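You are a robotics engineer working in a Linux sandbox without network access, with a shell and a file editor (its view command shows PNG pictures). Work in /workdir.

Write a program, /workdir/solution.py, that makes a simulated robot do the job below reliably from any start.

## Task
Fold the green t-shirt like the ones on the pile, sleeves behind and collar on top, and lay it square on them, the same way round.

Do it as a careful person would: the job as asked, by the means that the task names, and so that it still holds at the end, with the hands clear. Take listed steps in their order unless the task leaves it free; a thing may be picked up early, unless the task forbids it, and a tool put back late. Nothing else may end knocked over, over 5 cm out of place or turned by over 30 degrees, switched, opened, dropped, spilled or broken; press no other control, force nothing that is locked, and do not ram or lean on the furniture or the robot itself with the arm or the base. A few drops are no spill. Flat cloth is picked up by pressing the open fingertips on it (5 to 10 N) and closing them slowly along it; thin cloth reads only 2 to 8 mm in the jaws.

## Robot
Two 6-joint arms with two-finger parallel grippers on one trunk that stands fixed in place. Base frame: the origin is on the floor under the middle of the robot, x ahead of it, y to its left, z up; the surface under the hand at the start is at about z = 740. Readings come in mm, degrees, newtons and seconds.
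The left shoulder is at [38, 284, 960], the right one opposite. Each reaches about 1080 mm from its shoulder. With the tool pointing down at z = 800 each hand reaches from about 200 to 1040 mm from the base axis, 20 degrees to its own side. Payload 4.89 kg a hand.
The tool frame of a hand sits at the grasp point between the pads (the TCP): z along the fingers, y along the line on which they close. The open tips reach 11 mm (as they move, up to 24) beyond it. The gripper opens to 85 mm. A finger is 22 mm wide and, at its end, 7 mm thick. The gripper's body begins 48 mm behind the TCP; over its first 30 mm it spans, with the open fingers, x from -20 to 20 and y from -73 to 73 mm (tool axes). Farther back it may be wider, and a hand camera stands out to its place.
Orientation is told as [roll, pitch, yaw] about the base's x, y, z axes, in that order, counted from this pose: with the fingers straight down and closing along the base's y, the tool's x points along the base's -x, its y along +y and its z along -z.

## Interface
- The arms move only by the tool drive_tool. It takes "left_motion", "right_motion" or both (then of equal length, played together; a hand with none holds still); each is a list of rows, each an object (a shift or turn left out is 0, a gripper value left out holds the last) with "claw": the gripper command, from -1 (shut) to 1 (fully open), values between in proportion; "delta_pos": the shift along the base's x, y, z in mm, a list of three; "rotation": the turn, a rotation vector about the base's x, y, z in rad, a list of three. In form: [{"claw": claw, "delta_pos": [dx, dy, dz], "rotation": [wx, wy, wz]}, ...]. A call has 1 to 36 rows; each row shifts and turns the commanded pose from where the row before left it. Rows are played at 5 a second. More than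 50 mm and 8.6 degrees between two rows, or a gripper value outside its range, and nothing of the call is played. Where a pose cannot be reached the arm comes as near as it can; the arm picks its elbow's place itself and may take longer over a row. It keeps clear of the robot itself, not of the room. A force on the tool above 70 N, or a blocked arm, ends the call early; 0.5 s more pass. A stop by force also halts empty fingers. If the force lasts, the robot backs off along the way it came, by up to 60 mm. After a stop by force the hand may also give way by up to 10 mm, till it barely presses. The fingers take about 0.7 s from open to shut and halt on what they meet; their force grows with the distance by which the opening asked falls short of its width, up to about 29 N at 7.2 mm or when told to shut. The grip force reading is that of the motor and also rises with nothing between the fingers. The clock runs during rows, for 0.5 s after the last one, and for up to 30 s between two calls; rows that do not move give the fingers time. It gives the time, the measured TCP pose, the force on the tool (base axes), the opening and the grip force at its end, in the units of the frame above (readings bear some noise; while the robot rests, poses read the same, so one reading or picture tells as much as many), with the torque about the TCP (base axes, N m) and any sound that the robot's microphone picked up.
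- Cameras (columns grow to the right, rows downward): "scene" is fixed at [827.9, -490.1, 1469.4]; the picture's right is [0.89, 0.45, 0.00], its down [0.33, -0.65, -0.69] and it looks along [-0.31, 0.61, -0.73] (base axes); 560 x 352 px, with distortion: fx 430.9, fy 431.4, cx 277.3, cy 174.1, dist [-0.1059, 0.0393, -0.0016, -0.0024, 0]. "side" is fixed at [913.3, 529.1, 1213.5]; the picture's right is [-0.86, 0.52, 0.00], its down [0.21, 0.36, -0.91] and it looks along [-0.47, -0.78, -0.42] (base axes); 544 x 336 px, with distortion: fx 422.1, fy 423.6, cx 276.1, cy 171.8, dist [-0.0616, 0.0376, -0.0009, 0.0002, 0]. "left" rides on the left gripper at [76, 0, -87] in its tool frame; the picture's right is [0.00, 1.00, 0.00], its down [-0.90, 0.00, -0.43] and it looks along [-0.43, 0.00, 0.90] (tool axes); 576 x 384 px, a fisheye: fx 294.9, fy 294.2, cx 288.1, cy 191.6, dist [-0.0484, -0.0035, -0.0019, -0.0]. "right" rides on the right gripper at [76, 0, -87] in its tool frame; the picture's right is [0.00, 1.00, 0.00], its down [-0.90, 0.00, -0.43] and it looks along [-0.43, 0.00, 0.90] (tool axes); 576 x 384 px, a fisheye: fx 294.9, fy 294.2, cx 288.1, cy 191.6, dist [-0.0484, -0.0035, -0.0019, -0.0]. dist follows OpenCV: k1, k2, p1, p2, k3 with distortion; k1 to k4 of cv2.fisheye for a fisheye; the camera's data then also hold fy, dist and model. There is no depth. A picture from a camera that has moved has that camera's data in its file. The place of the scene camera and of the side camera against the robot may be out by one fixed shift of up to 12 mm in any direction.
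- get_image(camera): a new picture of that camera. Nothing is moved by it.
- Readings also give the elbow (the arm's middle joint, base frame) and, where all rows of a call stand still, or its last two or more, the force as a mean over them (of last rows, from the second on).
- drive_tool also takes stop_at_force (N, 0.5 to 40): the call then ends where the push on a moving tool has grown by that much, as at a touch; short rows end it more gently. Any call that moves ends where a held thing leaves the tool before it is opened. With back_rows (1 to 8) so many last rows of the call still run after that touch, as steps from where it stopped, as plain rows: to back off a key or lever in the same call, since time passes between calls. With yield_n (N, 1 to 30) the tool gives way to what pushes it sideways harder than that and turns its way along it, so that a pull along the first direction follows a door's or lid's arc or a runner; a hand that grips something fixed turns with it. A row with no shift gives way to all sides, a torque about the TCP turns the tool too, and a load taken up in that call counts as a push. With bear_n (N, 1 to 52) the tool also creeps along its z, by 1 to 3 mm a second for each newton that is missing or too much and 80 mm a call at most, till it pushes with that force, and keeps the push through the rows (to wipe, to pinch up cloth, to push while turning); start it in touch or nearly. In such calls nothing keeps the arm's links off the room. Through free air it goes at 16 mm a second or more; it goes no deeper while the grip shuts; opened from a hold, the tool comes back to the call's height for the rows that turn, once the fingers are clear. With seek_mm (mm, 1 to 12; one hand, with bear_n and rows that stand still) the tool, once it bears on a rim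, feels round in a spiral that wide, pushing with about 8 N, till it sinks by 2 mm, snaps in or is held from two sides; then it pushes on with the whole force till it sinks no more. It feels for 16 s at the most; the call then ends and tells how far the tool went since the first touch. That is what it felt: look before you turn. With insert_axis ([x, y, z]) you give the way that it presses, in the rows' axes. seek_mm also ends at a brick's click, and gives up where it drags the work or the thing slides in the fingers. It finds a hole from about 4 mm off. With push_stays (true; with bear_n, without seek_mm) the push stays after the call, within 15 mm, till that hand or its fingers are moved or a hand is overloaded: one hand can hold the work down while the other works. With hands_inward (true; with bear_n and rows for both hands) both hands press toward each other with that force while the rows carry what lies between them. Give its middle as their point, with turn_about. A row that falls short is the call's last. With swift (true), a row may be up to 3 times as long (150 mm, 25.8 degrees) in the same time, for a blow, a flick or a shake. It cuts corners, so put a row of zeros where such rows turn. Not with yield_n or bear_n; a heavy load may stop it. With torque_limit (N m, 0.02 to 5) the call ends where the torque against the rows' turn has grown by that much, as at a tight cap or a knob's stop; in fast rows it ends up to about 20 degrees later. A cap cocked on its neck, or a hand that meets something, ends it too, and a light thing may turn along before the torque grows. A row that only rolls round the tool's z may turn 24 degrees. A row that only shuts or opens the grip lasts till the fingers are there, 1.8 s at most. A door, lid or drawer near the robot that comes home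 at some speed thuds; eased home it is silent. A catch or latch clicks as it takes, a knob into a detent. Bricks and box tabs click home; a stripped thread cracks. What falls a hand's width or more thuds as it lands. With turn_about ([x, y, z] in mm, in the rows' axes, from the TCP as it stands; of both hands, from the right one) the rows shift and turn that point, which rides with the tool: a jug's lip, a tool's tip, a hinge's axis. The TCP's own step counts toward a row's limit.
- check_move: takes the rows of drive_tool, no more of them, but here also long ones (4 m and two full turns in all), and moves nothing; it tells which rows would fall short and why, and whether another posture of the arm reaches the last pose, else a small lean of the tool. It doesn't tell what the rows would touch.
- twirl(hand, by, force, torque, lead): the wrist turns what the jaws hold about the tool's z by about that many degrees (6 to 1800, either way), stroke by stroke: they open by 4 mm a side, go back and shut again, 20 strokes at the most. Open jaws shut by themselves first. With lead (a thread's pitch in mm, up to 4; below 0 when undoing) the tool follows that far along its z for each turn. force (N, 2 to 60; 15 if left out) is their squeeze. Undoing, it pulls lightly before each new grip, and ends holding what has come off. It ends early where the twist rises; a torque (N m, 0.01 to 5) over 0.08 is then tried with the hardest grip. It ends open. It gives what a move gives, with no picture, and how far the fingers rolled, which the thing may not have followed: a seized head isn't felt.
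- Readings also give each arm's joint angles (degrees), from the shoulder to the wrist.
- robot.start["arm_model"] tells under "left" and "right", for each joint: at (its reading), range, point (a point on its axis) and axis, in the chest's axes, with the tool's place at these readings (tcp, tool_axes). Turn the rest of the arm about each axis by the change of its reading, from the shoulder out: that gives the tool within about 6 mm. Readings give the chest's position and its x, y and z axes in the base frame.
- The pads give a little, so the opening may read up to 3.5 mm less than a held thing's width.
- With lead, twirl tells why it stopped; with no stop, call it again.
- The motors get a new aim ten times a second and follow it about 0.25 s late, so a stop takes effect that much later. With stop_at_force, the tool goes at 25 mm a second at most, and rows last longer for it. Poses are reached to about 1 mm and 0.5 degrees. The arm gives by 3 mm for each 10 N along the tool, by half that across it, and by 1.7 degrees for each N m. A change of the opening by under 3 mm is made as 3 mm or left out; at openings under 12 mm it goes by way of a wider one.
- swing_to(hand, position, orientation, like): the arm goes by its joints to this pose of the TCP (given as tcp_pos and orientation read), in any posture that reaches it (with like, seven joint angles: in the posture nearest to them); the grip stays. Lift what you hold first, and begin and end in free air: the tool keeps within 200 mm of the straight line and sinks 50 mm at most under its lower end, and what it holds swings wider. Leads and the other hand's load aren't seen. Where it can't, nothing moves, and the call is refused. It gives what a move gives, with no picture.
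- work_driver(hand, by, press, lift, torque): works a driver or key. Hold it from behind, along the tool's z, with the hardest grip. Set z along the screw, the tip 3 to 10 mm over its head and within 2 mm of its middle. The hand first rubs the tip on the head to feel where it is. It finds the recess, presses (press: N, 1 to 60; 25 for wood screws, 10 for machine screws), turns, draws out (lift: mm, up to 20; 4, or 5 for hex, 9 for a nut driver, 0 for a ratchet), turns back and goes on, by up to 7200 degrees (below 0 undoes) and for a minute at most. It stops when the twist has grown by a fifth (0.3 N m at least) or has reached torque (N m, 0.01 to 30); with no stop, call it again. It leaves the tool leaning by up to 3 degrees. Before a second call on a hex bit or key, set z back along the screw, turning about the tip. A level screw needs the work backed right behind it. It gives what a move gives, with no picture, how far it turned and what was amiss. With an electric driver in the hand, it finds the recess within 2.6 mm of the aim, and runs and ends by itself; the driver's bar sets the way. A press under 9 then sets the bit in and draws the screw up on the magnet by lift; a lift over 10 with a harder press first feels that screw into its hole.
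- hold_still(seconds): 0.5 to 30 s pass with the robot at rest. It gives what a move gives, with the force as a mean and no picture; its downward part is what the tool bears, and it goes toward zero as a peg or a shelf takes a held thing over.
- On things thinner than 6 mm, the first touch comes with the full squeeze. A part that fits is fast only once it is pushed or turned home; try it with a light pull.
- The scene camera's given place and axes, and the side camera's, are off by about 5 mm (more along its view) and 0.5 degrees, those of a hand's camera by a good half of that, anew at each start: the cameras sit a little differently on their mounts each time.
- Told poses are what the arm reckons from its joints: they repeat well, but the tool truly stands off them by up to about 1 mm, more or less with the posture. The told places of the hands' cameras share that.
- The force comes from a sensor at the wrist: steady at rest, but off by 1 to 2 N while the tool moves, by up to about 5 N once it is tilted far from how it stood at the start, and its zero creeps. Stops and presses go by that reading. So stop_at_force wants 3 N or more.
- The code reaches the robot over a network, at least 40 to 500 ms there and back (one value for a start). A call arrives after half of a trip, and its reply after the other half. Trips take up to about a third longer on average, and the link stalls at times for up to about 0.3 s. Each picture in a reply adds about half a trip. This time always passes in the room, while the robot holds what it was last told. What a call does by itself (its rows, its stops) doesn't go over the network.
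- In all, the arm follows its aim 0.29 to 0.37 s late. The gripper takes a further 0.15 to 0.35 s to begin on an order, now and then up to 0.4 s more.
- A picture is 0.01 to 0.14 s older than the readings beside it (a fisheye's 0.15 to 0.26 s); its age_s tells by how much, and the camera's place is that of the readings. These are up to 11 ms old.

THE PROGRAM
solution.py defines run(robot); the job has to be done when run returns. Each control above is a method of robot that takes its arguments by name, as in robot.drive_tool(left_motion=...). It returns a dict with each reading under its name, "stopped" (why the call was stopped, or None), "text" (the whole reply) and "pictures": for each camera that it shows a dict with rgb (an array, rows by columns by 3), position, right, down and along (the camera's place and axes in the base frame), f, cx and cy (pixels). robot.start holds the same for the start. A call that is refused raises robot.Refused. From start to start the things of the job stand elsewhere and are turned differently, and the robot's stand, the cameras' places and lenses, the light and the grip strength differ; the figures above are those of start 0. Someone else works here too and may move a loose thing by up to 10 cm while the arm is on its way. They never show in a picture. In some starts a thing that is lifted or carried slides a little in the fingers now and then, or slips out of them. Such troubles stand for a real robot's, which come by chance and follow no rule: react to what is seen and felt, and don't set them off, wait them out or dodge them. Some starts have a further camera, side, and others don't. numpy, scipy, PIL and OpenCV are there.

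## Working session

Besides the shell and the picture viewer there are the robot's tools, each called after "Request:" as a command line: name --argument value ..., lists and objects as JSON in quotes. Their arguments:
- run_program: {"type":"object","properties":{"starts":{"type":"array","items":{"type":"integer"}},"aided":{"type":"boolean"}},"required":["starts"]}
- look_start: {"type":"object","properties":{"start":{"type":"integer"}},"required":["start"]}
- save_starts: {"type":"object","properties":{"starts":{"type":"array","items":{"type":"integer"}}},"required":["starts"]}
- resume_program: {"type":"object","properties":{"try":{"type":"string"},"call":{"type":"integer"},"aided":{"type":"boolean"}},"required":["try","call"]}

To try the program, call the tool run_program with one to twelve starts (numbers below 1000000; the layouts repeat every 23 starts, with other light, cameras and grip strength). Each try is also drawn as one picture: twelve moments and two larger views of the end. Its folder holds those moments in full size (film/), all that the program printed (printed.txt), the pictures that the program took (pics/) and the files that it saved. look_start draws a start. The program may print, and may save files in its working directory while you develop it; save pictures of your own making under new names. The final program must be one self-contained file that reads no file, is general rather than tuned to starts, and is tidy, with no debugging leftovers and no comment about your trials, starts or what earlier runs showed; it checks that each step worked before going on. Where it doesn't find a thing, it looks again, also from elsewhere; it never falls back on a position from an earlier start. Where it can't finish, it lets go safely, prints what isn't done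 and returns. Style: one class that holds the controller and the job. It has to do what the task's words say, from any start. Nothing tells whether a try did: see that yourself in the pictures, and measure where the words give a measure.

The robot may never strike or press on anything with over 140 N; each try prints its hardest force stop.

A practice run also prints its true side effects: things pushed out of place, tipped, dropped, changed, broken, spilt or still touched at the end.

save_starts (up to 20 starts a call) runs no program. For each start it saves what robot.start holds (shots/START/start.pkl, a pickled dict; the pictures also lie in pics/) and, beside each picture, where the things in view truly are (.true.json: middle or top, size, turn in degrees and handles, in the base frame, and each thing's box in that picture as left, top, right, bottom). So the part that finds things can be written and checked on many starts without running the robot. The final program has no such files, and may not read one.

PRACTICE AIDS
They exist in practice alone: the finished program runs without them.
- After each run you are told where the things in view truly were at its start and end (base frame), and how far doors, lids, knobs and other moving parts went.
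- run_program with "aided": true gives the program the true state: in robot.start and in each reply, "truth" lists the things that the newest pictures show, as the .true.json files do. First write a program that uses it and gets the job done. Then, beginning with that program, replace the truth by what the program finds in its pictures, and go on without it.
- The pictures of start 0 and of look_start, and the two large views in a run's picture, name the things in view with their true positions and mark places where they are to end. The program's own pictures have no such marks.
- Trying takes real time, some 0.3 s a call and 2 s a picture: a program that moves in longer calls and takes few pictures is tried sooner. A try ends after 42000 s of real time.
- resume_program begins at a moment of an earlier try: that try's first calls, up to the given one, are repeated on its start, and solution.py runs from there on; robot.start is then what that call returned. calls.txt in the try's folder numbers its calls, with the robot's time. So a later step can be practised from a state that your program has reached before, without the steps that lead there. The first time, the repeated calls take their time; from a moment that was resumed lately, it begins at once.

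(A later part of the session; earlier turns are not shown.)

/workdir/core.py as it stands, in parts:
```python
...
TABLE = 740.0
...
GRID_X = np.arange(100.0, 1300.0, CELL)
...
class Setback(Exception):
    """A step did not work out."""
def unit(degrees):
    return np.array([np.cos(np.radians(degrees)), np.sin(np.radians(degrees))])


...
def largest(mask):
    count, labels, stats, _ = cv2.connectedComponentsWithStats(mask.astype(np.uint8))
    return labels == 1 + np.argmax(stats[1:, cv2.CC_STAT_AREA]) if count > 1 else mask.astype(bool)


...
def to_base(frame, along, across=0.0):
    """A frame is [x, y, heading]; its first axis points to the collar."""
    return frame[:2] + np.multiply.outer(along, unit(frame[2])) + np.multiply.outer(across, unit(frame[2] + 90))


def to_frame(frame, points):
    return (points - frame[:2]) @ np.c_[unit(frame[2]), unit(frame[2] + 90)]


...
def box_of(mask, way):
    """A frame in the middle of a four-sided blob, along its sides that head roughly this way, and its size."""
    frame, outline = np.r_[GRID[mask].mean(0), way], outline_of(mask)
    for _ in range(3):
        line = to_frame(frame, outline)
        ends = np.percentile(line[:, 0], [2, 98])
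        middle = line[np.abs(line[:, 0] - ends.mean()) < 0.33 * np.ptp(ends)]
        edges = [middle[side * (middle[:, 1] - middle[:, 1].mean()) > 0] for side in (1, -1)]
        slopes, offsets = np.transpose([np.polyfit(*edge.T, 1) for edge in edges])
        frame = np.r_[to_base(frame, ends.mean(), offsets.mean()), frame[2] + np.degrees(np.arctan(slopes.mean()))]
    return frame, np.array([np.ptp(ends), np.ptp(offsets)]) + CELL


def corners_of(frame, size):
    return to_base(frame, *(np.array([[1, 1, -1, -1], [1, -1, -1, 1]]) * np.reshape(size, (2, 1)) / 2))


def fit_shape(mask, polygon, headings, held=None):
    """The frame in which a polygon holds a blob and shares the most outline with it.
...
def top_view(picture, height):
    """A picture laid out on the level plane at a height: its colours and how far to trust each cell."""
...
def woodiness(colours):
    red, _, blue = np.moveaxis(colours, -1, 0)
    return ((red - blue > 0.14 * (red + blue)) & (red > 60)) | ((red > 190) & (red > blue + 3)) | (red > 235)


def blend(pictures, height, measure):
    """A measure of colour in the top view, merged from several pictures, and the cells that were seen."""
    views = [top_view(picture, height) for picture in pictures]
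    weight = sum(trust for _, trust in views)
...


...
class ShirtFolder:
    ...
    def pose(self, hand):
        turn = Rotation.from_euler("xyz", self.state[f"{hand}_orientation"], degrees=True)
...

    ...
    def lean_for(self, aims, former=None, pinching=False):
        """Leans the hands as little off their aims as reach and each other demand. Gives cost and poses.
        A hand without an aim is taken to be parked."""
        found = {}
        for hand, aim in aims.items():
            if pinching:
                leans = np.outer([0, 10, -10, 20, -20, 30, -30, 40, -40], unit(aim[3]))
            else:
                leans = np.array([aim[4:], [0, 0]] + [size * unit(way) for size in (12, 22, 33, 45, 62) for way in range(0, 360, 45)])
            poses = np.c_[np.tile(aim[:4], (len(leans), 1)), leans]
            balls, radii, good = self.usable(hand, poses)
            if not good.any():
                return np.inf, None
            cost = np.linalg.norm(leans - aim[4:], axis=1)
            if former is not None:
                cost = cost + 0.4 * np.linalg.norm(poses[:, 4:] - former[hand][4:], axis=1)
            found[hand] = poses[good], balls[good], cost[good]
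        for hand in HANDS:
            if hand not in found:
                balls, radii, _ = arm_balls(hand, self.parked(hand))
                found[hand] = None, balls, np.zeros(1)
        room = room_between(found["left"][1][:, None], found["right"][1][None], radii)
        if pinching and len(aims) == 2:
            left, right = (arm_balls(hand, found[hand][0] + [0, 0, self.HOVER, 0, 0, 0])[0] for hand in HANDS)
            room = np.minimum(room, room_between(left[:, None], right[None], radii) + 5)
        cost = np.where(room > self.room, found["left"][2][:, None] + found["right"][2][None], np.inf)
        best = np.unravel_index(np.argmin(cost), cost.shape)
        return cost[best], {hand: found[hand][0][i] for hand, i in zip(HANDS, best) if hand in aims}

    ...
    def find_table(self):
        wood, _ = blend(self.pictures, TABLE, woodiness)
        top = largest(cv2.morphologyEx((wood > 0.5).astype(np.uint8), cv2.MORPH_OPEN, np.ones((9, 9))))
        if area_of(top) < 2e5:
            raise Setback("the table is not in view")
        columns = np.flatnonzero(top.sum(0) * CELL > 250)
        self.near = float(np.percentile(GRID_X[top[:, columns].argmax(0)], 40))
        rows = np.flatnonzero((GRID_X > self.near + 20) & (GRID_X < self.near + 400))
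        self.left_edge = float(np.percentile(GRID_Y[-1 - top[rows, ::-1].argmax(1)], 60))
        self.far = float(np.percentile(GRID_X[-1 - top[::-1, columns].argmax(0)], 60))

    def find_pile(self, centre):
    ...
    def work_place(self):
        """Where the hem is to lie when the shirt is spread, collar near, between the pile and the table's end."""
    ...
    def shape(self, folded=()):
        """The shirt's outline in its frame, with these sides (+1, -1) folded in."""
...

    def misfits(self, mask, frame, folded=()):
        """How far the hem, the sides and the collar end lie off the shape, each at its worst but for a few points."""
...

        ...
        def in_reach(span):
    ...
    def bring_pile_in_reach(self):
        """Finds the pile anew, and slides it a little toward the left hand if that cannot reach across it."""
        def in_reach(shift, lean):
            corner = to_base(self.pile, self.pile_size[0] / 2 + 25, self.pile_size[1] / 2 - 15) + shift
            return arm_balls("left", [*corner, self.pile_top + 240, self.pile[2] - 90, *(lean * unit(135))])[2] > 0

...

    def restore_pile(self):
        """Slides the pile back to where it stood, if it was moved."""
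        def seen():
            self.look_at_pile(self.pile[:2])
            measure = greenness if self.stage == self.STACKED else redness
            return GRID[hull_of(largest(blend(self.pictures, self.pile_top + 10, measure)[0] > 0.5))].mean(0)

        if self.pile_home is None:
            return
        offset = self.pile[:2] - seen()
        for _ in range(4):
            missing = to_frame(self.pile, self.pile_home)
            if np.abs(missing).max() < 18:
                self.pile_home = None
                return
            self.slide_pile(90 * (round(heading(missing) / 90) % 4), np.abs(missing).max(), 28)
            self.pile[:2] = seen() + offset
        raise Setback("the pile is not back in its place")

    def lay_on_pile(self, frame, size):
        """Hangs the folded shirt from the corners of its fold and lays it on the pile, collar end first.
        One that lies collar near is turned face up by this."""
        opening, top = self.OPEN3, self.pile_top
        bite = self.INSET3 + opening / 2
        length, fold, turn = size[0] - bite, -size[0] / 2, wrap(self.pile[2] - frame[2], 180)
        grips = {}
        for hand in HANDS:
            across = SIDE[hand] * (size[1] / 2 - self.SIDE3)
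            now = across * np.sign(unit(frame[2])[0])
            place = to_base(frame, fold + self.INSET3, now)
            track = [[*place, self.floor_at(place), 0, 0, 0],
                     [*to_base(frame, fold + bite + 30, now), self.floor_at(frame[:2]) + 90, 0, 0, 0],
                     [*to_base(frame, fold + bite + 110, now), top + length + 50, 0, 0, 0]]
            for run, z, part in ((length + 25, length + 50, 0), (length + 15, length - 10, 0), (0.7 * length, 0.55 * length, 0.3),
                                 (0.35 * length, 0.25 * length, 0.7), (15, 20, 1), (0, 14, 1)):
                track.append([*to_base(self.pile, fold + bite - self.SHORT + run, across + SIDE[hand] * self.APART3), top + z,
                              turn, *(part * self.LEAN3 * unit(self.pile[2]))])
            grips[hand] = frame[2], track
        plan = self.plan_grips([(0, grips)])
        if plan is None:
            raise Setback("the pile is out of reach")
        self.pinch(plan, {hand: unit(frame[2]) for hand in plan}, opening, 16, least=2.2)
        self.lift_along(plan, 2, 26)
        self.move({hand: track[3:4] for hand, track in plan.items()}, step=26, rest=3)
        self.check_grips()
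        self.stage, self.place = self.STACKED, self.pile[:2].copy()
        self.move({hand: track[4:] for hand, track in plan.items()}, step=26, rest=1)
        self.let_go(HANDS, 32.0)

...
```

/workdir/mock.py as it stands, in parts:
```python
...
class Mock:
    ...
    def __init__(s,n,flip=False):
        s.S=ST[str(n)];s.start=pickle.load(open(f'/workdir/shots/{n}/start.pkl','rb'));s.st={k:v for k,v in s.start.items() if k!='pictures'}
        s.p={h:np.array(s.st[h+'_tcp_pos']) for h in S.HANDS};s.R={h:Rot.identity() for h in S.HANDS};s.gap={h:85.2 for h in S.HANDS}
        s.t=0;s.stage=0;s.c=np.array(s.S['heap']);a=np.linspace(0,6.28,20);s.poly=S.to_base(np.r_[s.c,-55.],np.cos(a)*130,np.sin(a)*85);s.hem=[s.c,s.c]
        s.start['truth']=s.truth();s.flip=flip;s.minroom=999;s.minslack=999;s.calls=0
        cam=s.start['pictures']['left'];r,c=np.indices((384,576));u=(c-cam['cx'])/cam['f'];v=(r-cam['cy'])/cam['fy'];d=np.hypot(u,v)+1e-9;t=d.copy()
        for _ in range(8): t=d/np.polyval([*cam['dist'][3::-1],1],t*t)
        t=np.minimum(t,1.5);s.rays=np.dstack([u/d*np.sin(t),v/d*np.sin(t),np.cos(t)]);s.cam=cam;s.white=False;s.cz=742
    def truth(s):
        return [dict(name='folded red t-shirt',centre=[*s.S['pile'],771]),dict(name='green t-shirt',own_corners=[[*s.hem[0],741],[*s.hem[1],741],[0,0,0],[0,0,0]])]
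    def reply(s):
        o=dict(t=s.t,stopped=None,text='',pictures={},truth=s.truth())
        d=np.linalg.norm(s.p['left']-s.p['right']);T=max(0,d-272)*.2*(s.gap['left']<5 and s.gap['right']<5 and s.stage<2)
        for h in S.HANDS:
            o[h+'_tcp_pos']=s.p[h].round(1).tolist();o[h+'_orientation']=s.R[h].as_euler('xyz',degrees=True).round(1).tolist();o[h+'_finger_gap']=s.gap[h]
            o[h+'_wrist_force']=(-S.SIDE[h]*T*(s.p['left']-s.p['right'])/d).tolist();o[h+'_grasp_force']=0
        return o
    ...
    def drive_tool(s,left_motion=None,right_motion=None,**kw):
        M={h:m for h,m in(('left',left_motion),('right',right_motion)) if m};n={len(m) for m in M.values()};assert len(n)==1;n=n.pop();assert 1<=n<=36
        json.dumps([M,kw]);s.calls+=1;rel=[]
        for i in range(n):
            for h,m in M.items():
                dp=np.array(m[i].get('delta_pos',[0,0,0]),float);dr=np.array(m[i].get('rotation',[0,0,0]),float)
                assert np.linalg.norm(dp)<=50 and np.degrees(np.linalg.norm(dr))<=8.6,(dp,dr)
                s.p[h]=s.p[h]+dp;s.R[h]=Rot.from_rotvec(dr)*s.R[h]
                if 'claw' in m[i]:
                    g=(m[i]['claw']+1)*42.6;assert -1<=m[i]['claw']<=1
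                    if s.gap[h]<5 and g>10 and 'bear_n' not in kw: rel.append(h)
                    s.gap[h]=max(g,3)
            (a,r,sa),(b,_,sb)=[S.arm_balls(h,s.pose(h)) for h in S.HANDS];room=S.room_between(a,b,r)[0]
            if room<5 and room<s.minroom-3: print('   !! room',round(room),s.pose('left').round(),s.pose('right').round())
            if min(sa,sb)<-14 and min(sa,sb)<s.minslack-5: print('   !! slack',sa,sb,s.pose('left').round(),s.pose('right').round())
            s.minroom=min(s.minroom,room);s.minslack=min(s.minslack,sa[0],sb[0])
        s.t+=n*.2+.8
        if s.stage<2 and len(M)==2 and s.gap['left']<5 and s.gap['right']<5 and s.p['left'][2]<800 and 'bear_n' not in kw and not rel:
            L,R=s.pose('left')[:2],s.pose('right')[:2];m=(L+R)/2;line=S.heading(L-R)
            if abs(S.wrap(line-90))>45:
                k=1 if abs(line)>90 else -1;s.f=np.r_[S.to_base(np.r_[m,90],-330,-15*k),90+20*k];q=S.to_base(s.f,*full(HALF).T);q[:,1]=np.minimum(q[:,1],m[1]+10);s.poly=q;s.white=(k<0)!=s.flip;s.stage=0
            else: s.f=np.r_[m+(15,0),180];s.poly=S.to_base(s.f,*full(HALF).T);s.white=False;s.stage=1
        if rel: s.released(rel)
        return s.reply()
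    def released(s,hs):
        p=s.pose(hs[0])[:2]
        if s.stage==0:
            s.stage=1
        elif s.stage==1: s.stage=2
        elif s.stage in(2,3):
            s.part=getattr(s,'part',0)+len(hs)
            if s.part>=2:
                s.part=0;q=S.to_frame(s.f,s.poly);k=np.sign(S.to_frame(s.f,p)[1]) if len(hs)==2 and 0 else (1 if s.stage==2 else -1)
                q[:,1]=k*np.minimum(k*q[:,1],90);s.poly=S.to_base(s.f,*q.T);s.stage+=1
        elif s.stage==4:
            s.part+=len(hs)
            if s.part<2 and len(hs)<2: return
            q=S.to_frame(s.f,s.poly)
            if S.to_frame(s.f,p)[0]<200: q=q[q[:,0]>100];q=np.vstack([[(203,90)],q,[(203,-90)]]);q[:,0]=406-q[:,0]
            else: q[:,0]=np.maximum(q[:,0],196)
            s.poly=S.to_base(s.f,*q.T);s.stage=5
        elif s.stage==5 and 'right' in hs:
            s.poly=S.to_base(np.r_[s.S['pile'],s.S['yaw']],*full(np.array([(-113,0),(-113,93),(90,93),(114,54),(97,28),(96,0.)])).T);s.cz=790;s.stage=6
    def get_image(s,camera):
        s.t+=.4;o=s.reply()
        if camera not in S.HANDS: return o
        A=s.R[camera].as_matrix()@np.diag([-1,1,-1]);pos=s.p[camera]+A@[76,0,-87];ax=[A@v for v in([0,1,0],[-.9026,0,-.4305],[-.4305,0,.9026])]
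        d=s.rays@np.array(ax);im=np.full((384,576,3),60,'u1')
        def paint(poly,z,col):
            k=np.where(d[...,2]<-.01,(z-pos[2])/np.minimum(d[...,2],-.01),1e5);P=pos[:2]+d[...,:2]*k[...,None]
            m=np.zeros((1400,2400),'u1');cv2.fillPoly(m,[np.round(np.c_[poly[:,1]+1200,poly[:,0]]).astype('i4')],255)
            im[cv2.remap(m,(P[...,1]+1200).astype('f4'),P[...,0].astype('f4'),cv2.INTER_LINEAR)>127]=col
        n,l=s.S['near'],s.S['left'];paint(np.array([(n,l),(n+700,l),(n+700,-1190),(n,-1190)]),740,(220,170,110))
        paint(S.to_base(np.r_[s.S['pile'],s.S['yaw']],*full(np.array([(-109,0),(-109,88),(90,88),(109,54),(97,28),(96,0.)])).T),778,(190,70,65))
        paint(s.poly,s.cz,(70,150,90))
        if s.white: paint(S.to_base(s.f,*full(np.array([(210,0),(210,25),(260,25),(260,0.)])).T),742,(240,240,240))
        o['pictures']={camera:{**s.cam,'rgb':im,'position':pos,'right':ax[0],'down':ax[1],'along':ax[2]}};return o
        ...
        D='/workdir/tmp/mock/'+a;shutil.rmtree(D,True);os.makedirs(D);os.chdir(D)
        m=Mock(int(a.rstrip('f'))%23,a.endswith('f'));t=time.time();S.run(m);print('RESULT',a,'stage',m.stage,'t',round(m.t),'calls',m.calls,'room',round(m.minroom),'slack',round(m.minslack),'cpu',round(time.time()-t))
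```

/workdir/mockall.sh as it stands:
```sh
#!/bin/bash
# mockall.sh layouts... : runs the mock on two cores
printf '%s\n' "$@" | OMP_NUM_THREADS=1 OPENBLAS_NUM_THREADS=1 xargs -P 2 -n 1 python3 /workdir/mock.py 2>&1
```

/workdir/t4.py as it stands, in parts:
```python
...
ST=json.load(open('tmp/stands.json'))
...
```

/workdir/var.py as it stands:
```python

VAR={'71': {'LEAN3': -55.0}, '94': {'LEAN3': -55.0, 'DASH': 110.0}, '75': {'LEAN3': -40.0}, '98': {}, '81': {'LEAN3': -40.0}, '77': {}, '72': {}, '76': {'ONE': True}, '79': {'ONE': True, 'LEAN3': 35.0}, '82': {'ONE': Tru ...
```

```bash
cd /workdir && python3 - <<'E'
s=open('core.py').read()
def rep(a,b,n=1):
    global s
    assert s.count(a)==n,(a,s.count(a))
    s=s.replace(a,b)
rep('''    return ((red - blue > 0.14 * (red + blue)) & (red > 60)) | ((red > 190) & (red > blue + 3)) | (red > 235)
''','''    return (red - blue > 0.14 * (red + blue)) & (red > 60)


def glare(colours):
    red, _, blue = np.moveaxis(colours, -1, 0)
    return ((red > 190) & (red > blue + 3)) | (red > 235)
''')
rep('''        wood, _ = blend(self.pictures, TABLE, woodiness)
        top = largest(cv2.morphologyEx((wood > 0.5).astype(np.uint8), cv2.MORPH_OPEN, np.ones((9, 9))))
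''','''        """The table's near, left and far edge. Glare counts as table, but not toward the wall behind it."""
        wood, bright = (blend(self.pictures, TABLE, measure)[0] for measure in (woodiness, glare))
        top = largest(cv2.morphologyEx(np.uint8(wood + bright > 0.5), cv2.MORPH_OPEN, np.ones((9, 9))))
''')
rep('''        self.far = float(np.percentile(GRID_X[-1 - top[::-1, columns].argmax(0)], 60))
''','''        top &= cv2.morphologyEx(np.uint8(wood > 0.5), cv2.MORPH_OPEN, np.ones((5, 5))) > 0
        self.far = float(np.clip(np.percentile(GRID_X[-1 - top[::-1, columns].argmax(0)], 60), self.near + 660, self.near + 715))
''')
open('core.py','w').write(s)
E
python3 t4.py table | tr '|' '\n' | awk '{printf "%s ",$3}'; echo
cat > dev.py <<'E'


import time, json, traceback, os
class Dev(ShirtFolder):
    REDO=0;RELAY=0;SECOND={};MODE=''
    def __init__(s, robot):
        super().__init__(robot); s.t0=time.time(); s.k=0; s.truth={t['name']:t for t in robot.start.get('truth',[])};s.stacks=0
        s.__dict__.update(VAR.get('all',{}));v=VAR.get(os.getcwd().split('start')[-1].split('/')[-1].rstrip('abcdefghijklmnopqrstuvwxyz').split('x')[0],{});s.note('VAR %s'%v);s.__dict__.update(v)
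    def note(s,text):
        open('log.txt','a').write(f"[{s.state['t']:.0f}s w{time.time()-s.t0:.0f}] {text}\n")
        if text.startswith('setback'): open('tb.txt','a').write(f"[{s.state['t']:.0f}] "+traceback.format_exc()+s.state['text']+'\n')
        if 'done:' in text[:10]: print(text)
    def snap(s,hand):
        r=s.robot.get_image(camera=hand)
        for t in r.get('truth',[]) or []: s.truth[t['name']]=t
        return {**r['pictures'][hand],'opening':s.state[f'{hand}_finger_gap']}
    def extra(s,*cams):
        for c in cams:
            if c in s.robot.start['pictures']:
                for t in s.robot.get_image(camera=c).get('truth',[]) or []: s.truth[t['name']]=t
    def dump(s,tag,mask,pts=(),h=TABLE+3):
        views=[top_view(p,h) for p in s.pictures];w=sum(t for _,t in views)
        im=(sum(c*t[...,None] for c,t in views)/np.maximum(w,1e-12)[...,None]).astype('u1')
        s.k+=1;g=s.truth.get('green t-shirt',{})
        np.savez_compressed(f'v{s.k:02d}_{tag}.npz',im=im,mask=mask,pts=np.array(pts),truth=json.dumps(s.truth),table=[s.near,s.far,s.left_edge],pile=np.r_[s.pile,s.pile_size,s.pile_top],t=s.state['t'])
        s.note(f"view {s.k} {tag} area {mask.sum()*4/1e3:.0f} top {g.get('top_z')} open {g.get('lies_open')}")
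    def piles(s): return ' '.join(f"{n[7:-8]} {t['centre'][:2]} {t['yaw']}" for n,t in s.truth.items() if n.startswith('folded'))
    def find_pile(s,c):
        super().find_pile(c);s.note(f'pile {s.pile.round()} {s.pile_size.round()} top {s.pile_top:.0f} table {s.near:.0f} {s.far:.0f} {s.left_edge:.0f} | {s.piles()}')
    def slide_pile(s,*a):
        super().slide_pile(*a);s.extra('scene');s.note(f'slid {a} | {s.piles()}')
    def find_shirt(s):
        m=super().find_shirt();s.seen=m;return m
    def recognise(s,mask):
        f,fo=super().recognise(mask)
        if f is not None: s.dump(('flat','side','strip')[len(fo)],mask,to_base(f,*s.shape(fo).T),TABLE+s.VIEWS[s.stage][2]);s.note(f'fit {f.round()} mis {s.misfits(mask,f,fo).round()}')
        elif s.stage>=0:
            fo=(1,-1)[:s.stage];g=fit_shape(mask,s.shape(fo),range(168,193,3));s.note(f'nofit stage {s.stage} {g.round()} mis {s.misfits(mask,g,fo).round()}')
        return f,fo
    def pick_grips(s,mask):
        p,hem=super().pick_grips(mask);s.dump('u',mask,p,TABLE+s.VIEWS[s.stage][2]);s.note(f'hem {hem} chord {np.linalg.norm(p[0]-p[1]):.0f}');return p,hem
    def spread(s,*a):
        super().spread(*a);s.note(f'lay {s.last_lay} face_up {a[1]}')
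    def pinch(s,plan,*a,**k):
        s.note('plan '+str({h:np.array(t)[[0,len(t)//2,-1]].round().astype(int).tolist() for h,t in plan.items()}))
        super().pinch(plan,*a,**k);s.note('pinched '+' '.join(f"{h[0]} {s.state[h+'_finger_gap']} z{s.pose(h)[2]:.0f}" for h in plan))
    def let_go(s,hands,*a,**k):
        s.note('let go '+' '.join(f"{h[0]} {s.state[h+'_finger_gap']}" for h in hands)+f' {k or ""}')
        if s.stage>=3: s.extra('scene','side')
        super().let_go(hands,*a,**k)
    def check_grips(s):
        super().check_grips()
        if s.stage>=3 and s.pose('right')[2]>950 and s.pose('right')[1]<s.pile[1]: s.extra('scene','side')
    def lay_on_pile(s,f,size):
        if s.stage==3: s.dump('packet',s.seen,corners_of(f,size),TABLE+16)
        s.note(f'packet {f.round()} {size.round()}');super().lay_on_pile(f,size)
    def faults(s,mask,h):
        f,size,F=super().faults(mask,h);s.extra('scene','side');s.dump('done',mask,corners_of(s.pile,s.pile_size+10),h);s.stacks+=1
        s.note(f'final off {to_frame(s.pile,f[:2]).round()} turn {f[2]-s.pile[2]:.1f} size {size.round()} faults {np.round(list(F.values()),2)} | {s.piles()}')
        if s.RELAY and max(F.values())<.85: s.RELAY=0;F[list(F)[0]]=1.1;s.note('FORCED relay')
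        elif s.REDO and max(F.values())<.85: s.REDO=0;F[list(F)[5]]=1.1;s.note('FORCED redo')
        return f,size,F
    def drag_away(s,*a):
        if s.stage==4: s.REDO=0;s.__dict__.update(s.SECOND)
        s.note('drag away');super().drag_away(*a)
    def step(s):
        if s.MODE=='push' and s.place is not None:
            s.bring_pile_in_reach();s.wrong=[];return
        super().step()
def run(robot):
    d=Dev(robot)
    try: d.run()
    except Exception as e:
        d.note(traceback.format_exc()+d.state['text']);print('EXC',str(e)[:100])
    d.extra('scene','side');d.note('end '+d.piles())
E
python3 - <<'E'
s=open('mock.py').read()
def rep(a,b,n=1):
    global s
    assert s.count(a)==n,(a,s.count(a))
    s=s.replace(a,b)
rep("s.S=ST[str(n)];","s.S=dict(ST[str(n)]);s.S['pile']=np.array(s.S['pile'],float);s.slip=-1;s.grabs=0;s.home=s.S['pile'].copy();s.stopped=None;")
rep("centre=[*s.S['pile'],771])","centre=[*s.S['pile'].round().tolist(),771],yaw=0)")
rep("stopped=None,text","stopped=s.stopped,text")
rep("s.calls+=1;rel=[]","s.calls+=1;rel=[];s.stopped=None\n        if 'bear_n' in kw: s.grabs+=1;s.since=0")
rep("""            (a,r,sa),(b,_,sb)=""","""            q=s.pose('right')
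            if s.gap['right']>80 and q[2]<750:
                P=np.r_[s.S['pile'],s.S['yaw']];u=S.to_frame(P,q[:2]);pen=np.array([114,94])+11-abs(u)
                if (pen>0).all():
                    k=np.argmin(pen);d=-np.sign(u[k])*pen[k]*S.unit(P[2]+90*k);s.S['pile']=s.S['pile']+d
                    if s.stage==6: s.poly=s.poly+d;s.f[:2]+=d
            if 'bear_n' not in kw and s.grabs==s.slip:
                s.since+=1
                if s.since==s.at: s.gap['left']=0.;s.stopped='slip';s.slip=-1;s.lost=True;return s.reply()
            (a,r,sa),(b,_,sb)=""")
rep("        p=s.pose(hs[0])[:2]\n","""        p=s.pose(hs[0])[:2]
        if getattr(s,'lost',0) and s.stage>=2 and len(hs)==2: s.lost=0;return
        if len(hs)==1 and (s.stage in(0,1,5,6)):
            s.lost=0;a=np.linspace(0,6.28,20);s.poly=S.to_base(np.r_[p-(0,210),90.],np.cos(a)*220,np.sin(a)*60);s.stage=0;s.cz=742;s.white=False;return
""")
rep("s.cz=790;s.stage=6","s.cz=790;s.stage=6;s.white=True;s.f=np.r_[S.to_base(np.r_[s.S['pile'],s.S['yaw']],-290.),s.S['yaw']]")
rep("elif s.stage==5 and","elif s.stage in(5,6) and")
rep(".T),742,(240,240,240))",".T),s.cz,(240,240,240))")
rep("m=Mock(int(a.rstrip('f'))%23,a.endswith('f'));","w=a.rstrip('f').split('x');m=Mock(int(w[0])%23,a.endswith('f'));m.slip,m.at=(int(w[1]),int(w[2])) if len(w)>1 else (-1,0);")
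rep("'cpu',","'pile off',(m.S['pile']-m.home).round(),'setbacks',open('log.txt').read().count('setback'),'cpu',")
open('mock.py','w').write(s)
E
printf "\nVAR={}\n" > var.py; cat core.py dev.py var.py > solution.py; ./mockall.sh 2 6 12 3; cut -c1-220 tmp/mock/2/log.txt | tail -22
```

```text
692 700 708 702 696 694 692 694 704 696 704 700 692 702 715 694 704 696 692 684 694 692 704 690 690 698 702 702 688 694 698 696 696 696 696 698 696 700 698 684 692 698  
done: the shirt lies folded on the pile
RESULT 6 stage 6 t 205 calls 74 room 23 slack -3 pile off [ 3. -6.] setbacks 0 cpu 27
not done: the shirt is not folded and on the pile
RESULT 2 stage 5 t 209 calls 83 room 25 slack 1 pile off [0. 0.] setbacks 6 cpu 31
done: the shirt lies folded on the pile
RESULT 3 stage 6 t 170 calls 60 room 17 slack 0 pile off [0. 0.] setbacks 0 cpu 24
done: the shirt lies folded on the pile
RESULT 12 stage 6 t 203 calls 74 room 23 slack 0 pile off [ 4. -2.] setbacks 0 cpu 29
[143s w19] pile [ 764. -506.  -15.] [219. 178.] top 788 table 448 1150 300 | red [764.0, -506.0] 0
[148s w19] pile [ 764. -506.  -15.] [219. 177.] top 788 table 448 1150 300 | red [764.0, -506.0] 0
[152s w20] pile [ 764. -506.  -15.] [220. 178.] top 788 table 448 1150 300 | red [764.0, -506.0] 0
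[152s w20] setback: the pile is out of reach
[157s w21] pile [ 764. -506.  -15.] [219. 178.] top 788 table 448 1150 300 | red [764.0, -506.0] 0
[161s w22] pile [ 764. -506.  -15.] [219. 178.] top 788 table 448 1150 300 | red [764.0, -506.0] 0
[165s w22] pile [ 764. -506.  -15.] [219. 177.] top 788 table 448 1150 300 | red [764.0, -506.0] 0
[165s w22] setback: the pile is out of reach
[170s w23] pile [ 764. -506.  -15.] [219. 177.] top 788 table 448 1150 300 | red [764.0, -506.0] 0
[174s w24] pile [ 764. -506.  -15.] [219. 177.] top 788 table 448 1150 300 | red [764.0, -506.0] 0
[179s w25] pile [ 764. -506.  -15.] [219. 178.] top 788 table 448 1150 300 | red [764.0, -506.0] 0
[179s w25] setback: the pile is out of reach
[183s w25] pile [ 764. -506.  -15.] [219. 177.] top 788 table 448 1150 300 | red [764.0, -506.0] 0
[187s w26] pile [ 764. -506.  -15.] [219. 178.] top 788 table 448 1150 300 | red [764.0, -506.0] 0
[192s w28] pile [ 764. -506.  -15.] [219. 177.] top 788 table 448 1150 300 | red [764.0, -506.0] 0
[192s w28] setback: the pile is out of reach
[196s w29] pile [ 764. -506.  -15.] [219. 178.] top 788 table 448 1150 300 | red [764.0, -506.0] 0
[201s w30] pile [ 764. -506.  -15.] [219. 178.] top 788 table 448 1150 300 | red [764.0, -506.0] 0
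[205s w31] pile [ 764. -506.  -15.] [220. 178.] top 788 table 448 1150 300 | red [764.0, -506.0] 0
[205s w31] setback: the pile is out of reach
[208s w31] not done: the shirt is not folded and on the pile
[208s w31] end red [764.0, -506.0] 0
```

```bash
cd /workdir && python3 - <<'E'
s=open('core.py').read()
i=s.index("        for _ in range(3):\n            self.find_pile(self.pile[:2])\n            if in_reach(0");j=s.index("    def restore_pile")
s=s[:i]+'''        def will_do(runs):
            shift = to_base(self.pile, -runs[0], runs[1]) - self.pile[:2]
            return (in_reach(shift, 42) and np.linalg.norm(self.pile[:2] + shift - self.place) > 280
                    and corners_of(self.pile, self.pile_size)[:, 0].min() + shift[0] > self.near + 20)

        slides = sorted(itertools.product([0, *range(30, 220, 10)], repeat=2), key=lambda runs: sum(runs) + 40 * all(runs))
        for _ in range(4):
            self.find_pile(self.pile[:2])
            if in_reach(0, self.UTMOST):
                return
            if self.pile_home is None:
                self.pile_home = self.pile[:2].copy()
            for side, distance in zip((180, 90), next(filter(will_do, slides), ())):
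                if distance:
                    self.slide_pile(side, distance, 0)
        raise Setback("the pile is out of reach")

'''+s[j:]
open('core.py','w').write(s)
E
printf "\nVAR={'all':{'MODE':'push'}}\n" > var.py; cat core.py dev.py var.py > solution.py; ./mockall.sh 2 5 6 7 8 12 13 19 | grep RES; grep slid tmp/mock/{2,5,6,7,8,12,13,19}/log.txt | cut -c1-100
```

```text
RESULT 5 stage 0 t 50 calls 21 room 341 slack 56 pile off [ 5. -1.] setbacks 0 cpu 4
RESULT 2 stage 0 t 78 calls 31 room 341 slack 35 pile off [ 3. -7.] setbacks 0 cpu 5
RESULT 6 stage 0 t 53 calls 21 room 341 slack 67 pile off [ 3. -6.] setbacks 0 cpu 4
RESULT 7 stage 0 t 72 calls 31 room 341 slack 83 pile off [ 4. -7.] setbacks 0 cpu 6
RESULT 8 stage 0 t 53 calls 21 room 341 slack 93 pile off [ 1. -6.] setbacks 0 cpu 5
RESULT 13 stage 0 t 48 calls 21 room 308 slack 94 pile off [ 4. -2.] setbacks 0 cpu 6
RESULT 19 stage 0 t 53 calls 21 room 341 slack 92 pile off [ 0. -6.] setbacks 0 cpu 5
RESULT 12 stage 0 t 123 calls 55 room 341 slack 92 pile off [0. 0.] setbacks 6 cpu 24
tmp/mock/2/log.txt:[24s w4] slid (180, 170, 0) | red [600.0, -462.0] 0
tmp/mock/2/log.txt:[34s w4] slid (90, 80, 0) | red [621.0, -385.0] 0
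tmp/mock/2/log.txt:[54s w5] slid (0, np.float64(169.73277199569563), 28) | red [789.0, -430.0] 0
tmp/mock/2/log.txt:[68s w5] slid (270, np.float64(79.79816771417613), 28) | red [767.0, -513.0] 0
tmp/mock/5/log.txt:[24s w3] slid (180, 110, 0) | red [643.0, -362.0] 0
tmp/mock/5/log.txt:[42s w4] slid (0, np.float64(108.623779267334), 28) | red [755.0, -386.0] 0
tmp/mock/6/log.txt:[24s w3] slid (90, 120, 0) | red [756.0, -395.0] 0
tmp/mock/6/log.txt:[44s w4] slid (270, np.float64(119.63952501128124), 28) | red [811.0, -508.0] 0
tmp/mock/7/log.txt:[22s w4] slid (180, 50, 0) | red [674.0, -369.0] 0
tmp/mock/7/log.txt:[31s w4] slid (90, 30, 0) | red [680.0, -339.0] 0
tmp/mock/7/log.txt:[49s w5] slid (0, np.float64(48.82618036599031), 28) | red [732.0, -349.0] 0
tmp/mock/7/log.txt:[63s w5] slid (270, np.float64(30.416624215072808), 28) | red [726.0, -385.0] 0
tmp/mock/8/log.txt:[23s w3] slid (90, 90, 0) | red [770.0, -324.0] 0
tmp/mock/8/log.txt:[43s w5] slid (270, np.float64(90.09066162683095), 28) | red [791.0, -418.0] 0
tmp/mock/13/log.txt:[23s w4] slid (180, 80, 0) | red [650.0, -321.0] 0
tmp/mock/13/log.txt:[40s w5] slid (0, np.float64(78.66546710100059), 28) | red [725.0, -356.0] 0
tmp/mock/19/log.txt:[24s w4] slid (90, 90, 0) | red [725.0, -335.0] 0
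tmp/mock/19/log.txt:[44s w5] slid (270, np.float64(89.52605884799438), 28) | red [730.0, -431.0] 0
```

```bash
cd /workdir && python3 - <<'E'
s=open('core.py').read()
def rep(a,b,n=1):
    global s
    assert s.count(a)==n,(a,s.count(a))
    s=s.replace(a,b)
rep("((length + 25, length + 50, 0), (length + 15, length - 10, 0)","((length + 15, length + 35, 0), (length + 15, length - 10, 0)")
rep("self.pile_size[0] / 2 + 25, self.pile_size[1] / 2 - 15) + shift","self.pile_size[0] / 2 + 16, self.pile_size[1] / 2 - 15) + shift")
rep("self.pile_top + 240, self.pile[2] - 90, *(lean * unit(135))","self.pile_top + 230, self.pile[2] - 90, *(lean * unit(135))")
rep("(12, 22, 33, 45, 62)","(12, 22, 33, 43, 52, 62)")
rep('''            return (in_reach(shift, 42) and np.linalg.norm(self.pile[:2] + shift - self.place) > 280
                    and corners_of(self.pile, self.pile_size)[:, 0].min() + shift[0] > self.near + 20)
''','''            corners = corners_of(self.pile, self.pile_size) + shift
            return in_reach(shift, 50) and corners[:, 0].min() > self.near + 20 and corners[:, 1].max() < self.place[1] - 125
''')
rep("            if in_reach(0, self.UTMOST):","            if in_reach(0, self.UTMOST):")
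open('core.py','w').write(s)
d=open('dev.py').read()
d=d.replace("s.bring_pile_in_reach();s.wrong","s.place=s.work_place();s.bring_pile_in_reach();s.wrong").replace("slid {a}","slid {np.round(a)}")
open('dev.py','w').write(d)
E
cat core.py dev.py var.py > solution.py; ./mockall.sh 2 5 6 7 8 12 13 19 | grep RES; grep slid tmp/mock/{2,5,6,7,8,12,13,19}/log.txt | cut -c1-100
```

```text
RESULT 5 stage 0 t 49 calls 21 room 341 slack 56 pile off [ 4. -1.] setbacks 0 cpu 4
RESULT 2 stage 0 t 77 calls 31 room 341 slack 35 pile off [ 2. -6.] setbacks 0 cpu 6
RESULT 6 stage 0 t 51 calls 21 room 341 slack 67 pile off [ 3. -6.] setbacks 0 cpu 4
RESULT 7 stage 0 t 47 calls 21 room 341 slack 83 pile off [ 4. -1.] setbacks 0 cpu 4
RESULT 8 stage 0 t 52 calls 21 room 341 slack 93 pile off [ 1. -6.] setbacks 0 cpu 5
RESULT 12 stage 0 t 50 calls 21 room 341 slack 7 pile off [ 4. -2.] setbacks 0 cpu 4
RESULT 13 stage 0 t 47 calls 21 room 308 slack 94 pile off [ 4. -2.] setbacks 0 cpu 6
RESULT 19 stage 0 t 52 calls 21 room 341 slack 92 pile off [ 0. -6.] setbacks 0 cpu 6
tmp/mock/2/log.txt:[24s w3] slid [180 150   0] | red [619.0, -467.0] 0
tmp/mock/2/log.txt:[33s w4] slid [90 50  0] | red [632.0, -419.0] 0
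tmp/mock/2/log.txt:[53s w5] slid [  0. 149.  28.] | red [781.0, -459.0] 0
tmp/mock/2/log.txt:[67s w5] slid [270.  50.  28.] | red [766.0, -512.0] 0
tmp/mock/5/log.txt:[23s w3] slid [180  70   0] | red [683.0, -371.0] 0
tmp/mock/5/log.txt:[41s w4] slid [ 0. 69. 28.] | red [754.0, -386.0] 0
tmp/mock/6/log.txt:[23s w3] slid [90 90  0] | red [769.0, -422.0] 0
tmp/mock/6/log.txt:[42s w4] slid [270.  90.  28.] | red [811.0, -508.0] 0
tmp/mock/7/log.txt:[22s w3] slid [180  30   0] | red [693.0, -372.0] 0
tmp/mock/7/log.txt:[39s w4] slid [ 0. 29. 28.] | red [726.0, -379.0] 0
tmp/mock/8/log.txt:[23s w3] slid [90 50  0] | red [779.0, -363.0] 0
tmp/mock/8/log.txt:[42s w5] slid [270.  50.  28.] | red [791.0, -418.0] 0
tmp/mock/12/log.txt:[23s w3] slid [180 110   0] | red [723.0, -291.0] 0
tmp/mock/12/log.txt:[42s w4] slid [  0. 109.  28.] | red [826.0, -341.0] 0
tmp/mock/13/log.txt:[22s w4] slid [180  40   0] | red [686.0, -338.0] 0
tmp/mock/13/log.txt:[39s w5] slid [ 0. 39. 28.] | red [725.0, -356.0] 0
tmp/mock/19/log.txt:[23s w4] slid [90 40  0] | red [728.0, -385.0] 0
tmp/mock/19/log.txt:[43s w5] slid [270.  40.  28.] | red [730.0, -431.0] 0
```

Request:
run_program --starts '[117,121,127,123]' --aided true

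```text
start 117: the program ran to its end; ended at 40 s after 34 calls; force stops 0; side effects: tee pile was pushed out of place; picture: runs/010_start117/film.png
truly, at the start (base frame, mm): green t-shirt middle [771.0, -96.0, 766.0], its own corners (two of the hem, then the upper outer ends) [[790.0, -100.0, 741.0], [748.0, -48.0, 741.0], [721.0, -15.0, 745.0], [847.0, -159.0, 741.0]], the middle of its top edge [755.0, 18.0, 741.0], 24% lying open; folded red t-shirt middle [764.0, -506.0, 771.0], turned -105.0 degrees; folded blue t-shirt middle [773.0, -506.0, 750.0], turned -107.0 degrees
truly, at the end (base frame, mm): green t-shirt middle [771.0, -96.0, 766.0], its own corners (two of the hem, then the upper outer ends) [[790.0, -100.0, 741.0], [748.0, -48.0, 741.0], [721.0, -15.0, 745.0], [847.0, -159.0, 741.0]], the middle of its top edge [755.0, 18.0, 741.0], 24% lying open; folded red t-shirt middle [578.0, -466.0, 771.0], turned -102.0 degrees; folded blue t-shirt middle [586.0, -467.0, 750.0], turned -104.0 degrees
truly, parts that move: white cake box lid flap turns from 90 (shut) to 0 (open) degrees: 0 at the start, 0 to 0 on the way, 0 at the end; white cake box right lid wing turns from 90 (shut) to 0 (open) degrees: 0 at the start, 0 to 0 on the way, 0 at the end; white cake box lid turns from 90 (shut) to 0 (open) degrees: 0 at the start, 0 to 0 on the way, 0 at the end
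not done: the pile is not back in its place

start 121: the program ran to its end; ended at 54 s after 39 calls; force stops 0; side effects: none; picture: runs/010_start121/film.png
truly, at the start (base frame, mm): green t-shirt middle [737.0, -37.0, 766.0], its own corners (two of the hem, then the upper outer ends) [[754.0, -44.0, 741.0], [722.0, 14.0, 741.0], [701.0, 51.0, 745.0], [801.0, -112.0, 741.0]], the middle of its top edge [740.0, 78.0, 741.0], 24% lying open; folded red t-shirt middle [808.0, -502.0, 771.0], turned -64.0 degrees; folded blue t-shirt middle [815.0, -497.0, 750.0], turned -67.0 degrees
truly, at the end (base frame, mm): green t-shirt middle [737.0, -37.0, 766.0], its own corners (two of the hem, then the upper outer ends) [[754.0, -44.0, 741.0], [722.0, 14.0, 741.0], [701.0, 51.0, 745.0], [801.0, -112.0, 741.0]], the middle of its top edge [740.0, 78.0, 741.0], 24% lying open
truly, parts that move: white cake box lid flap turns from 90 (shut) to 0 (open) degrees: 0 at the start, 0 to 0 on the way, 0 at the end; white cake box right lid wing turns from 90 (shut) to 0 (open) degrees: 0 at the start, 0 to 0 on the way, 0 at the end; white cake box lid turns from 90 (shut) to 0 (open) degrees: 0 at the start, 0 to 0 on the way, 0 at the end; white cake box left lid wing turns from 90 (shut) to 0 (open) degrees: 0 at the start, 0 to 0 on the way, 0 at the end; white cake box right back ear turns from 90 (shut) to 0 (open) degrees: 0 at the start, 0 to 0 on the way, 0 at the end; white cake box back wall turns from 90 (shut) to 0 (open) degrees: -0 at the start, -0 to -0 on the way, -0 at the end
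done: the shirt lies folded on the pile

start 127: the program ran to its end; ended at 66 s after 39 calls; force stops 0; side effects: none; picture: runs/010_start127/film.png
truly, at the start (base frame, mm): green t-shirt middle [823.0, -26.0, 766.0], its own corners (two of the hem, then the upper outer ends) [[839.0, -37.0, 741.0], [820.0, 27.0, 741.0], [807.0, 67.0, 745.0], [869.0, -114.0, 741.0]], the middle of its top edge [851.0, 85.0, 741.0], 24% lying open; folded red t-shirt middle [822.0, -339.0, 771.0], turned -116.0 degrees; folded blue t-shirt middle [831.0, -335.0, 750.0], turned -119.0 degrees
truly, at the end (base frame, mm): green t-shirt middle [823.0, -26.0, 766.0], its own corners (two of the hem, then the upper outer ends) [[839.0, -37.0, 741.0], [820.0, 27.0, 741.0], [807.0, 67.0, 745.0], [869.0, -114.0, 741.0]], the middle of its top edge [851.0, 85.0, 741.0], 24% lying open
truly, parts that move: white cake box lid flap turns from 90 (shut) to 0 (open) degrees: 0 at the start, 0 to 0 on the way, 0 at the end; white cake box right lid wing turns from 90 (shut) to 0 (open) degrees: 0 at the start, 0 to 0 on the way, 0 at the end; white cake box lid turns from 90 (shut) to 0 (open) degrees: 0 at the start, 0 to 0 on the way, 0 at the end
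done: the shirt lies folded on the pile

start 123: the program ran to its end; ended at 52 s after 39 calls; force stops 0; side effects: none; picture: runs/010_start123/film.png
truly, at the start (base frame, mm): green t-shirt middle [707.0, 47.0, 766.0], its own corners (two of the hem, then the upper outer ends) [[721.0, 34.0, 741.0], [713.0, 101.0, 741.0], [707.0, 142.0, 745.0], [738.0, -46.0, 741.0]], the middle of its top edge [753.0, 153.0, 741.0], 24% lying open; folded red t-shirt middle [790.0, -412.0, 771.0], turned -77.0 degrees
truly, at the end (base frame, mm): green t-shirt middle [707.0, 47.0, 766.0], its own corners (two of the hem, then the upper outer ends) [[721.0, 34.0, 741.0], [713.0, 101.0, 741.0], [707.0, 142.0, 745.0], [738.0, -46.0, 741.0]], the middle of its top edge [753.0, 153.0, 741.0], 24% lying open
truly, parts that move: white cake box lid flap turns from 90 (shut) to 0 (open) degrees: 0 at the start, 0 to 0 on the way, 0 at the end; white cake box lid turns from 90 (shut) to 0 (open) degrees: 0 at the start, 0 to 0 on the way, 0 at the end; white cake box right lid wing turns from 90 (shut) to 0 (open) degrees: 0 at the start, 0 to 0 on the way, 0 at the end; white cake box left lid wing turns from 90 (shut) to 0 (open) degrees: 0 at the start, 0 to 0 on the way, 0 at the end; white cake box right back ear turns from 90 (shut) to 0 (open) degrees: 0 at the start, 0 to 0 on the way, 0 at the end; white cake box back wall turns from 90 (shut) to 0 (open) degrees: -0 at the start, -0 to -0 on the way, -0 at the end; white cake box left back ear turns from 90 (shut) to 0 (open) degrees: 0 at the start, 0 to 0 on the way, 0 at the end
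done: the shirt lies folded on the pile
```

```bash
cd /workdir; ls; wc -l core.py dev.py var.py; ls runs | tail -20
```

```text
__pycache__
base.py
cam.py
core.py
crop.py
dev.py
e1.py
e2.py
kin.py
mock.py
mockall.sh
mont.py
pics
runs
shots
solution.py
start0
t1.py
t2.py
t3.py
t4.py
tmp
var.py
view.py
 1112 core.py
   75 dev.py
    2 var.py
 1189 total
007_start63
007_start66
007_start67
008_start2
009_start71
009_start72
009_start75
009_start76
009_start77
009_start79
009_start81
009_start82
009_start84
009_start91
009_start94
009_start98
010_start117
010_start121
010_start123
010_start127
```

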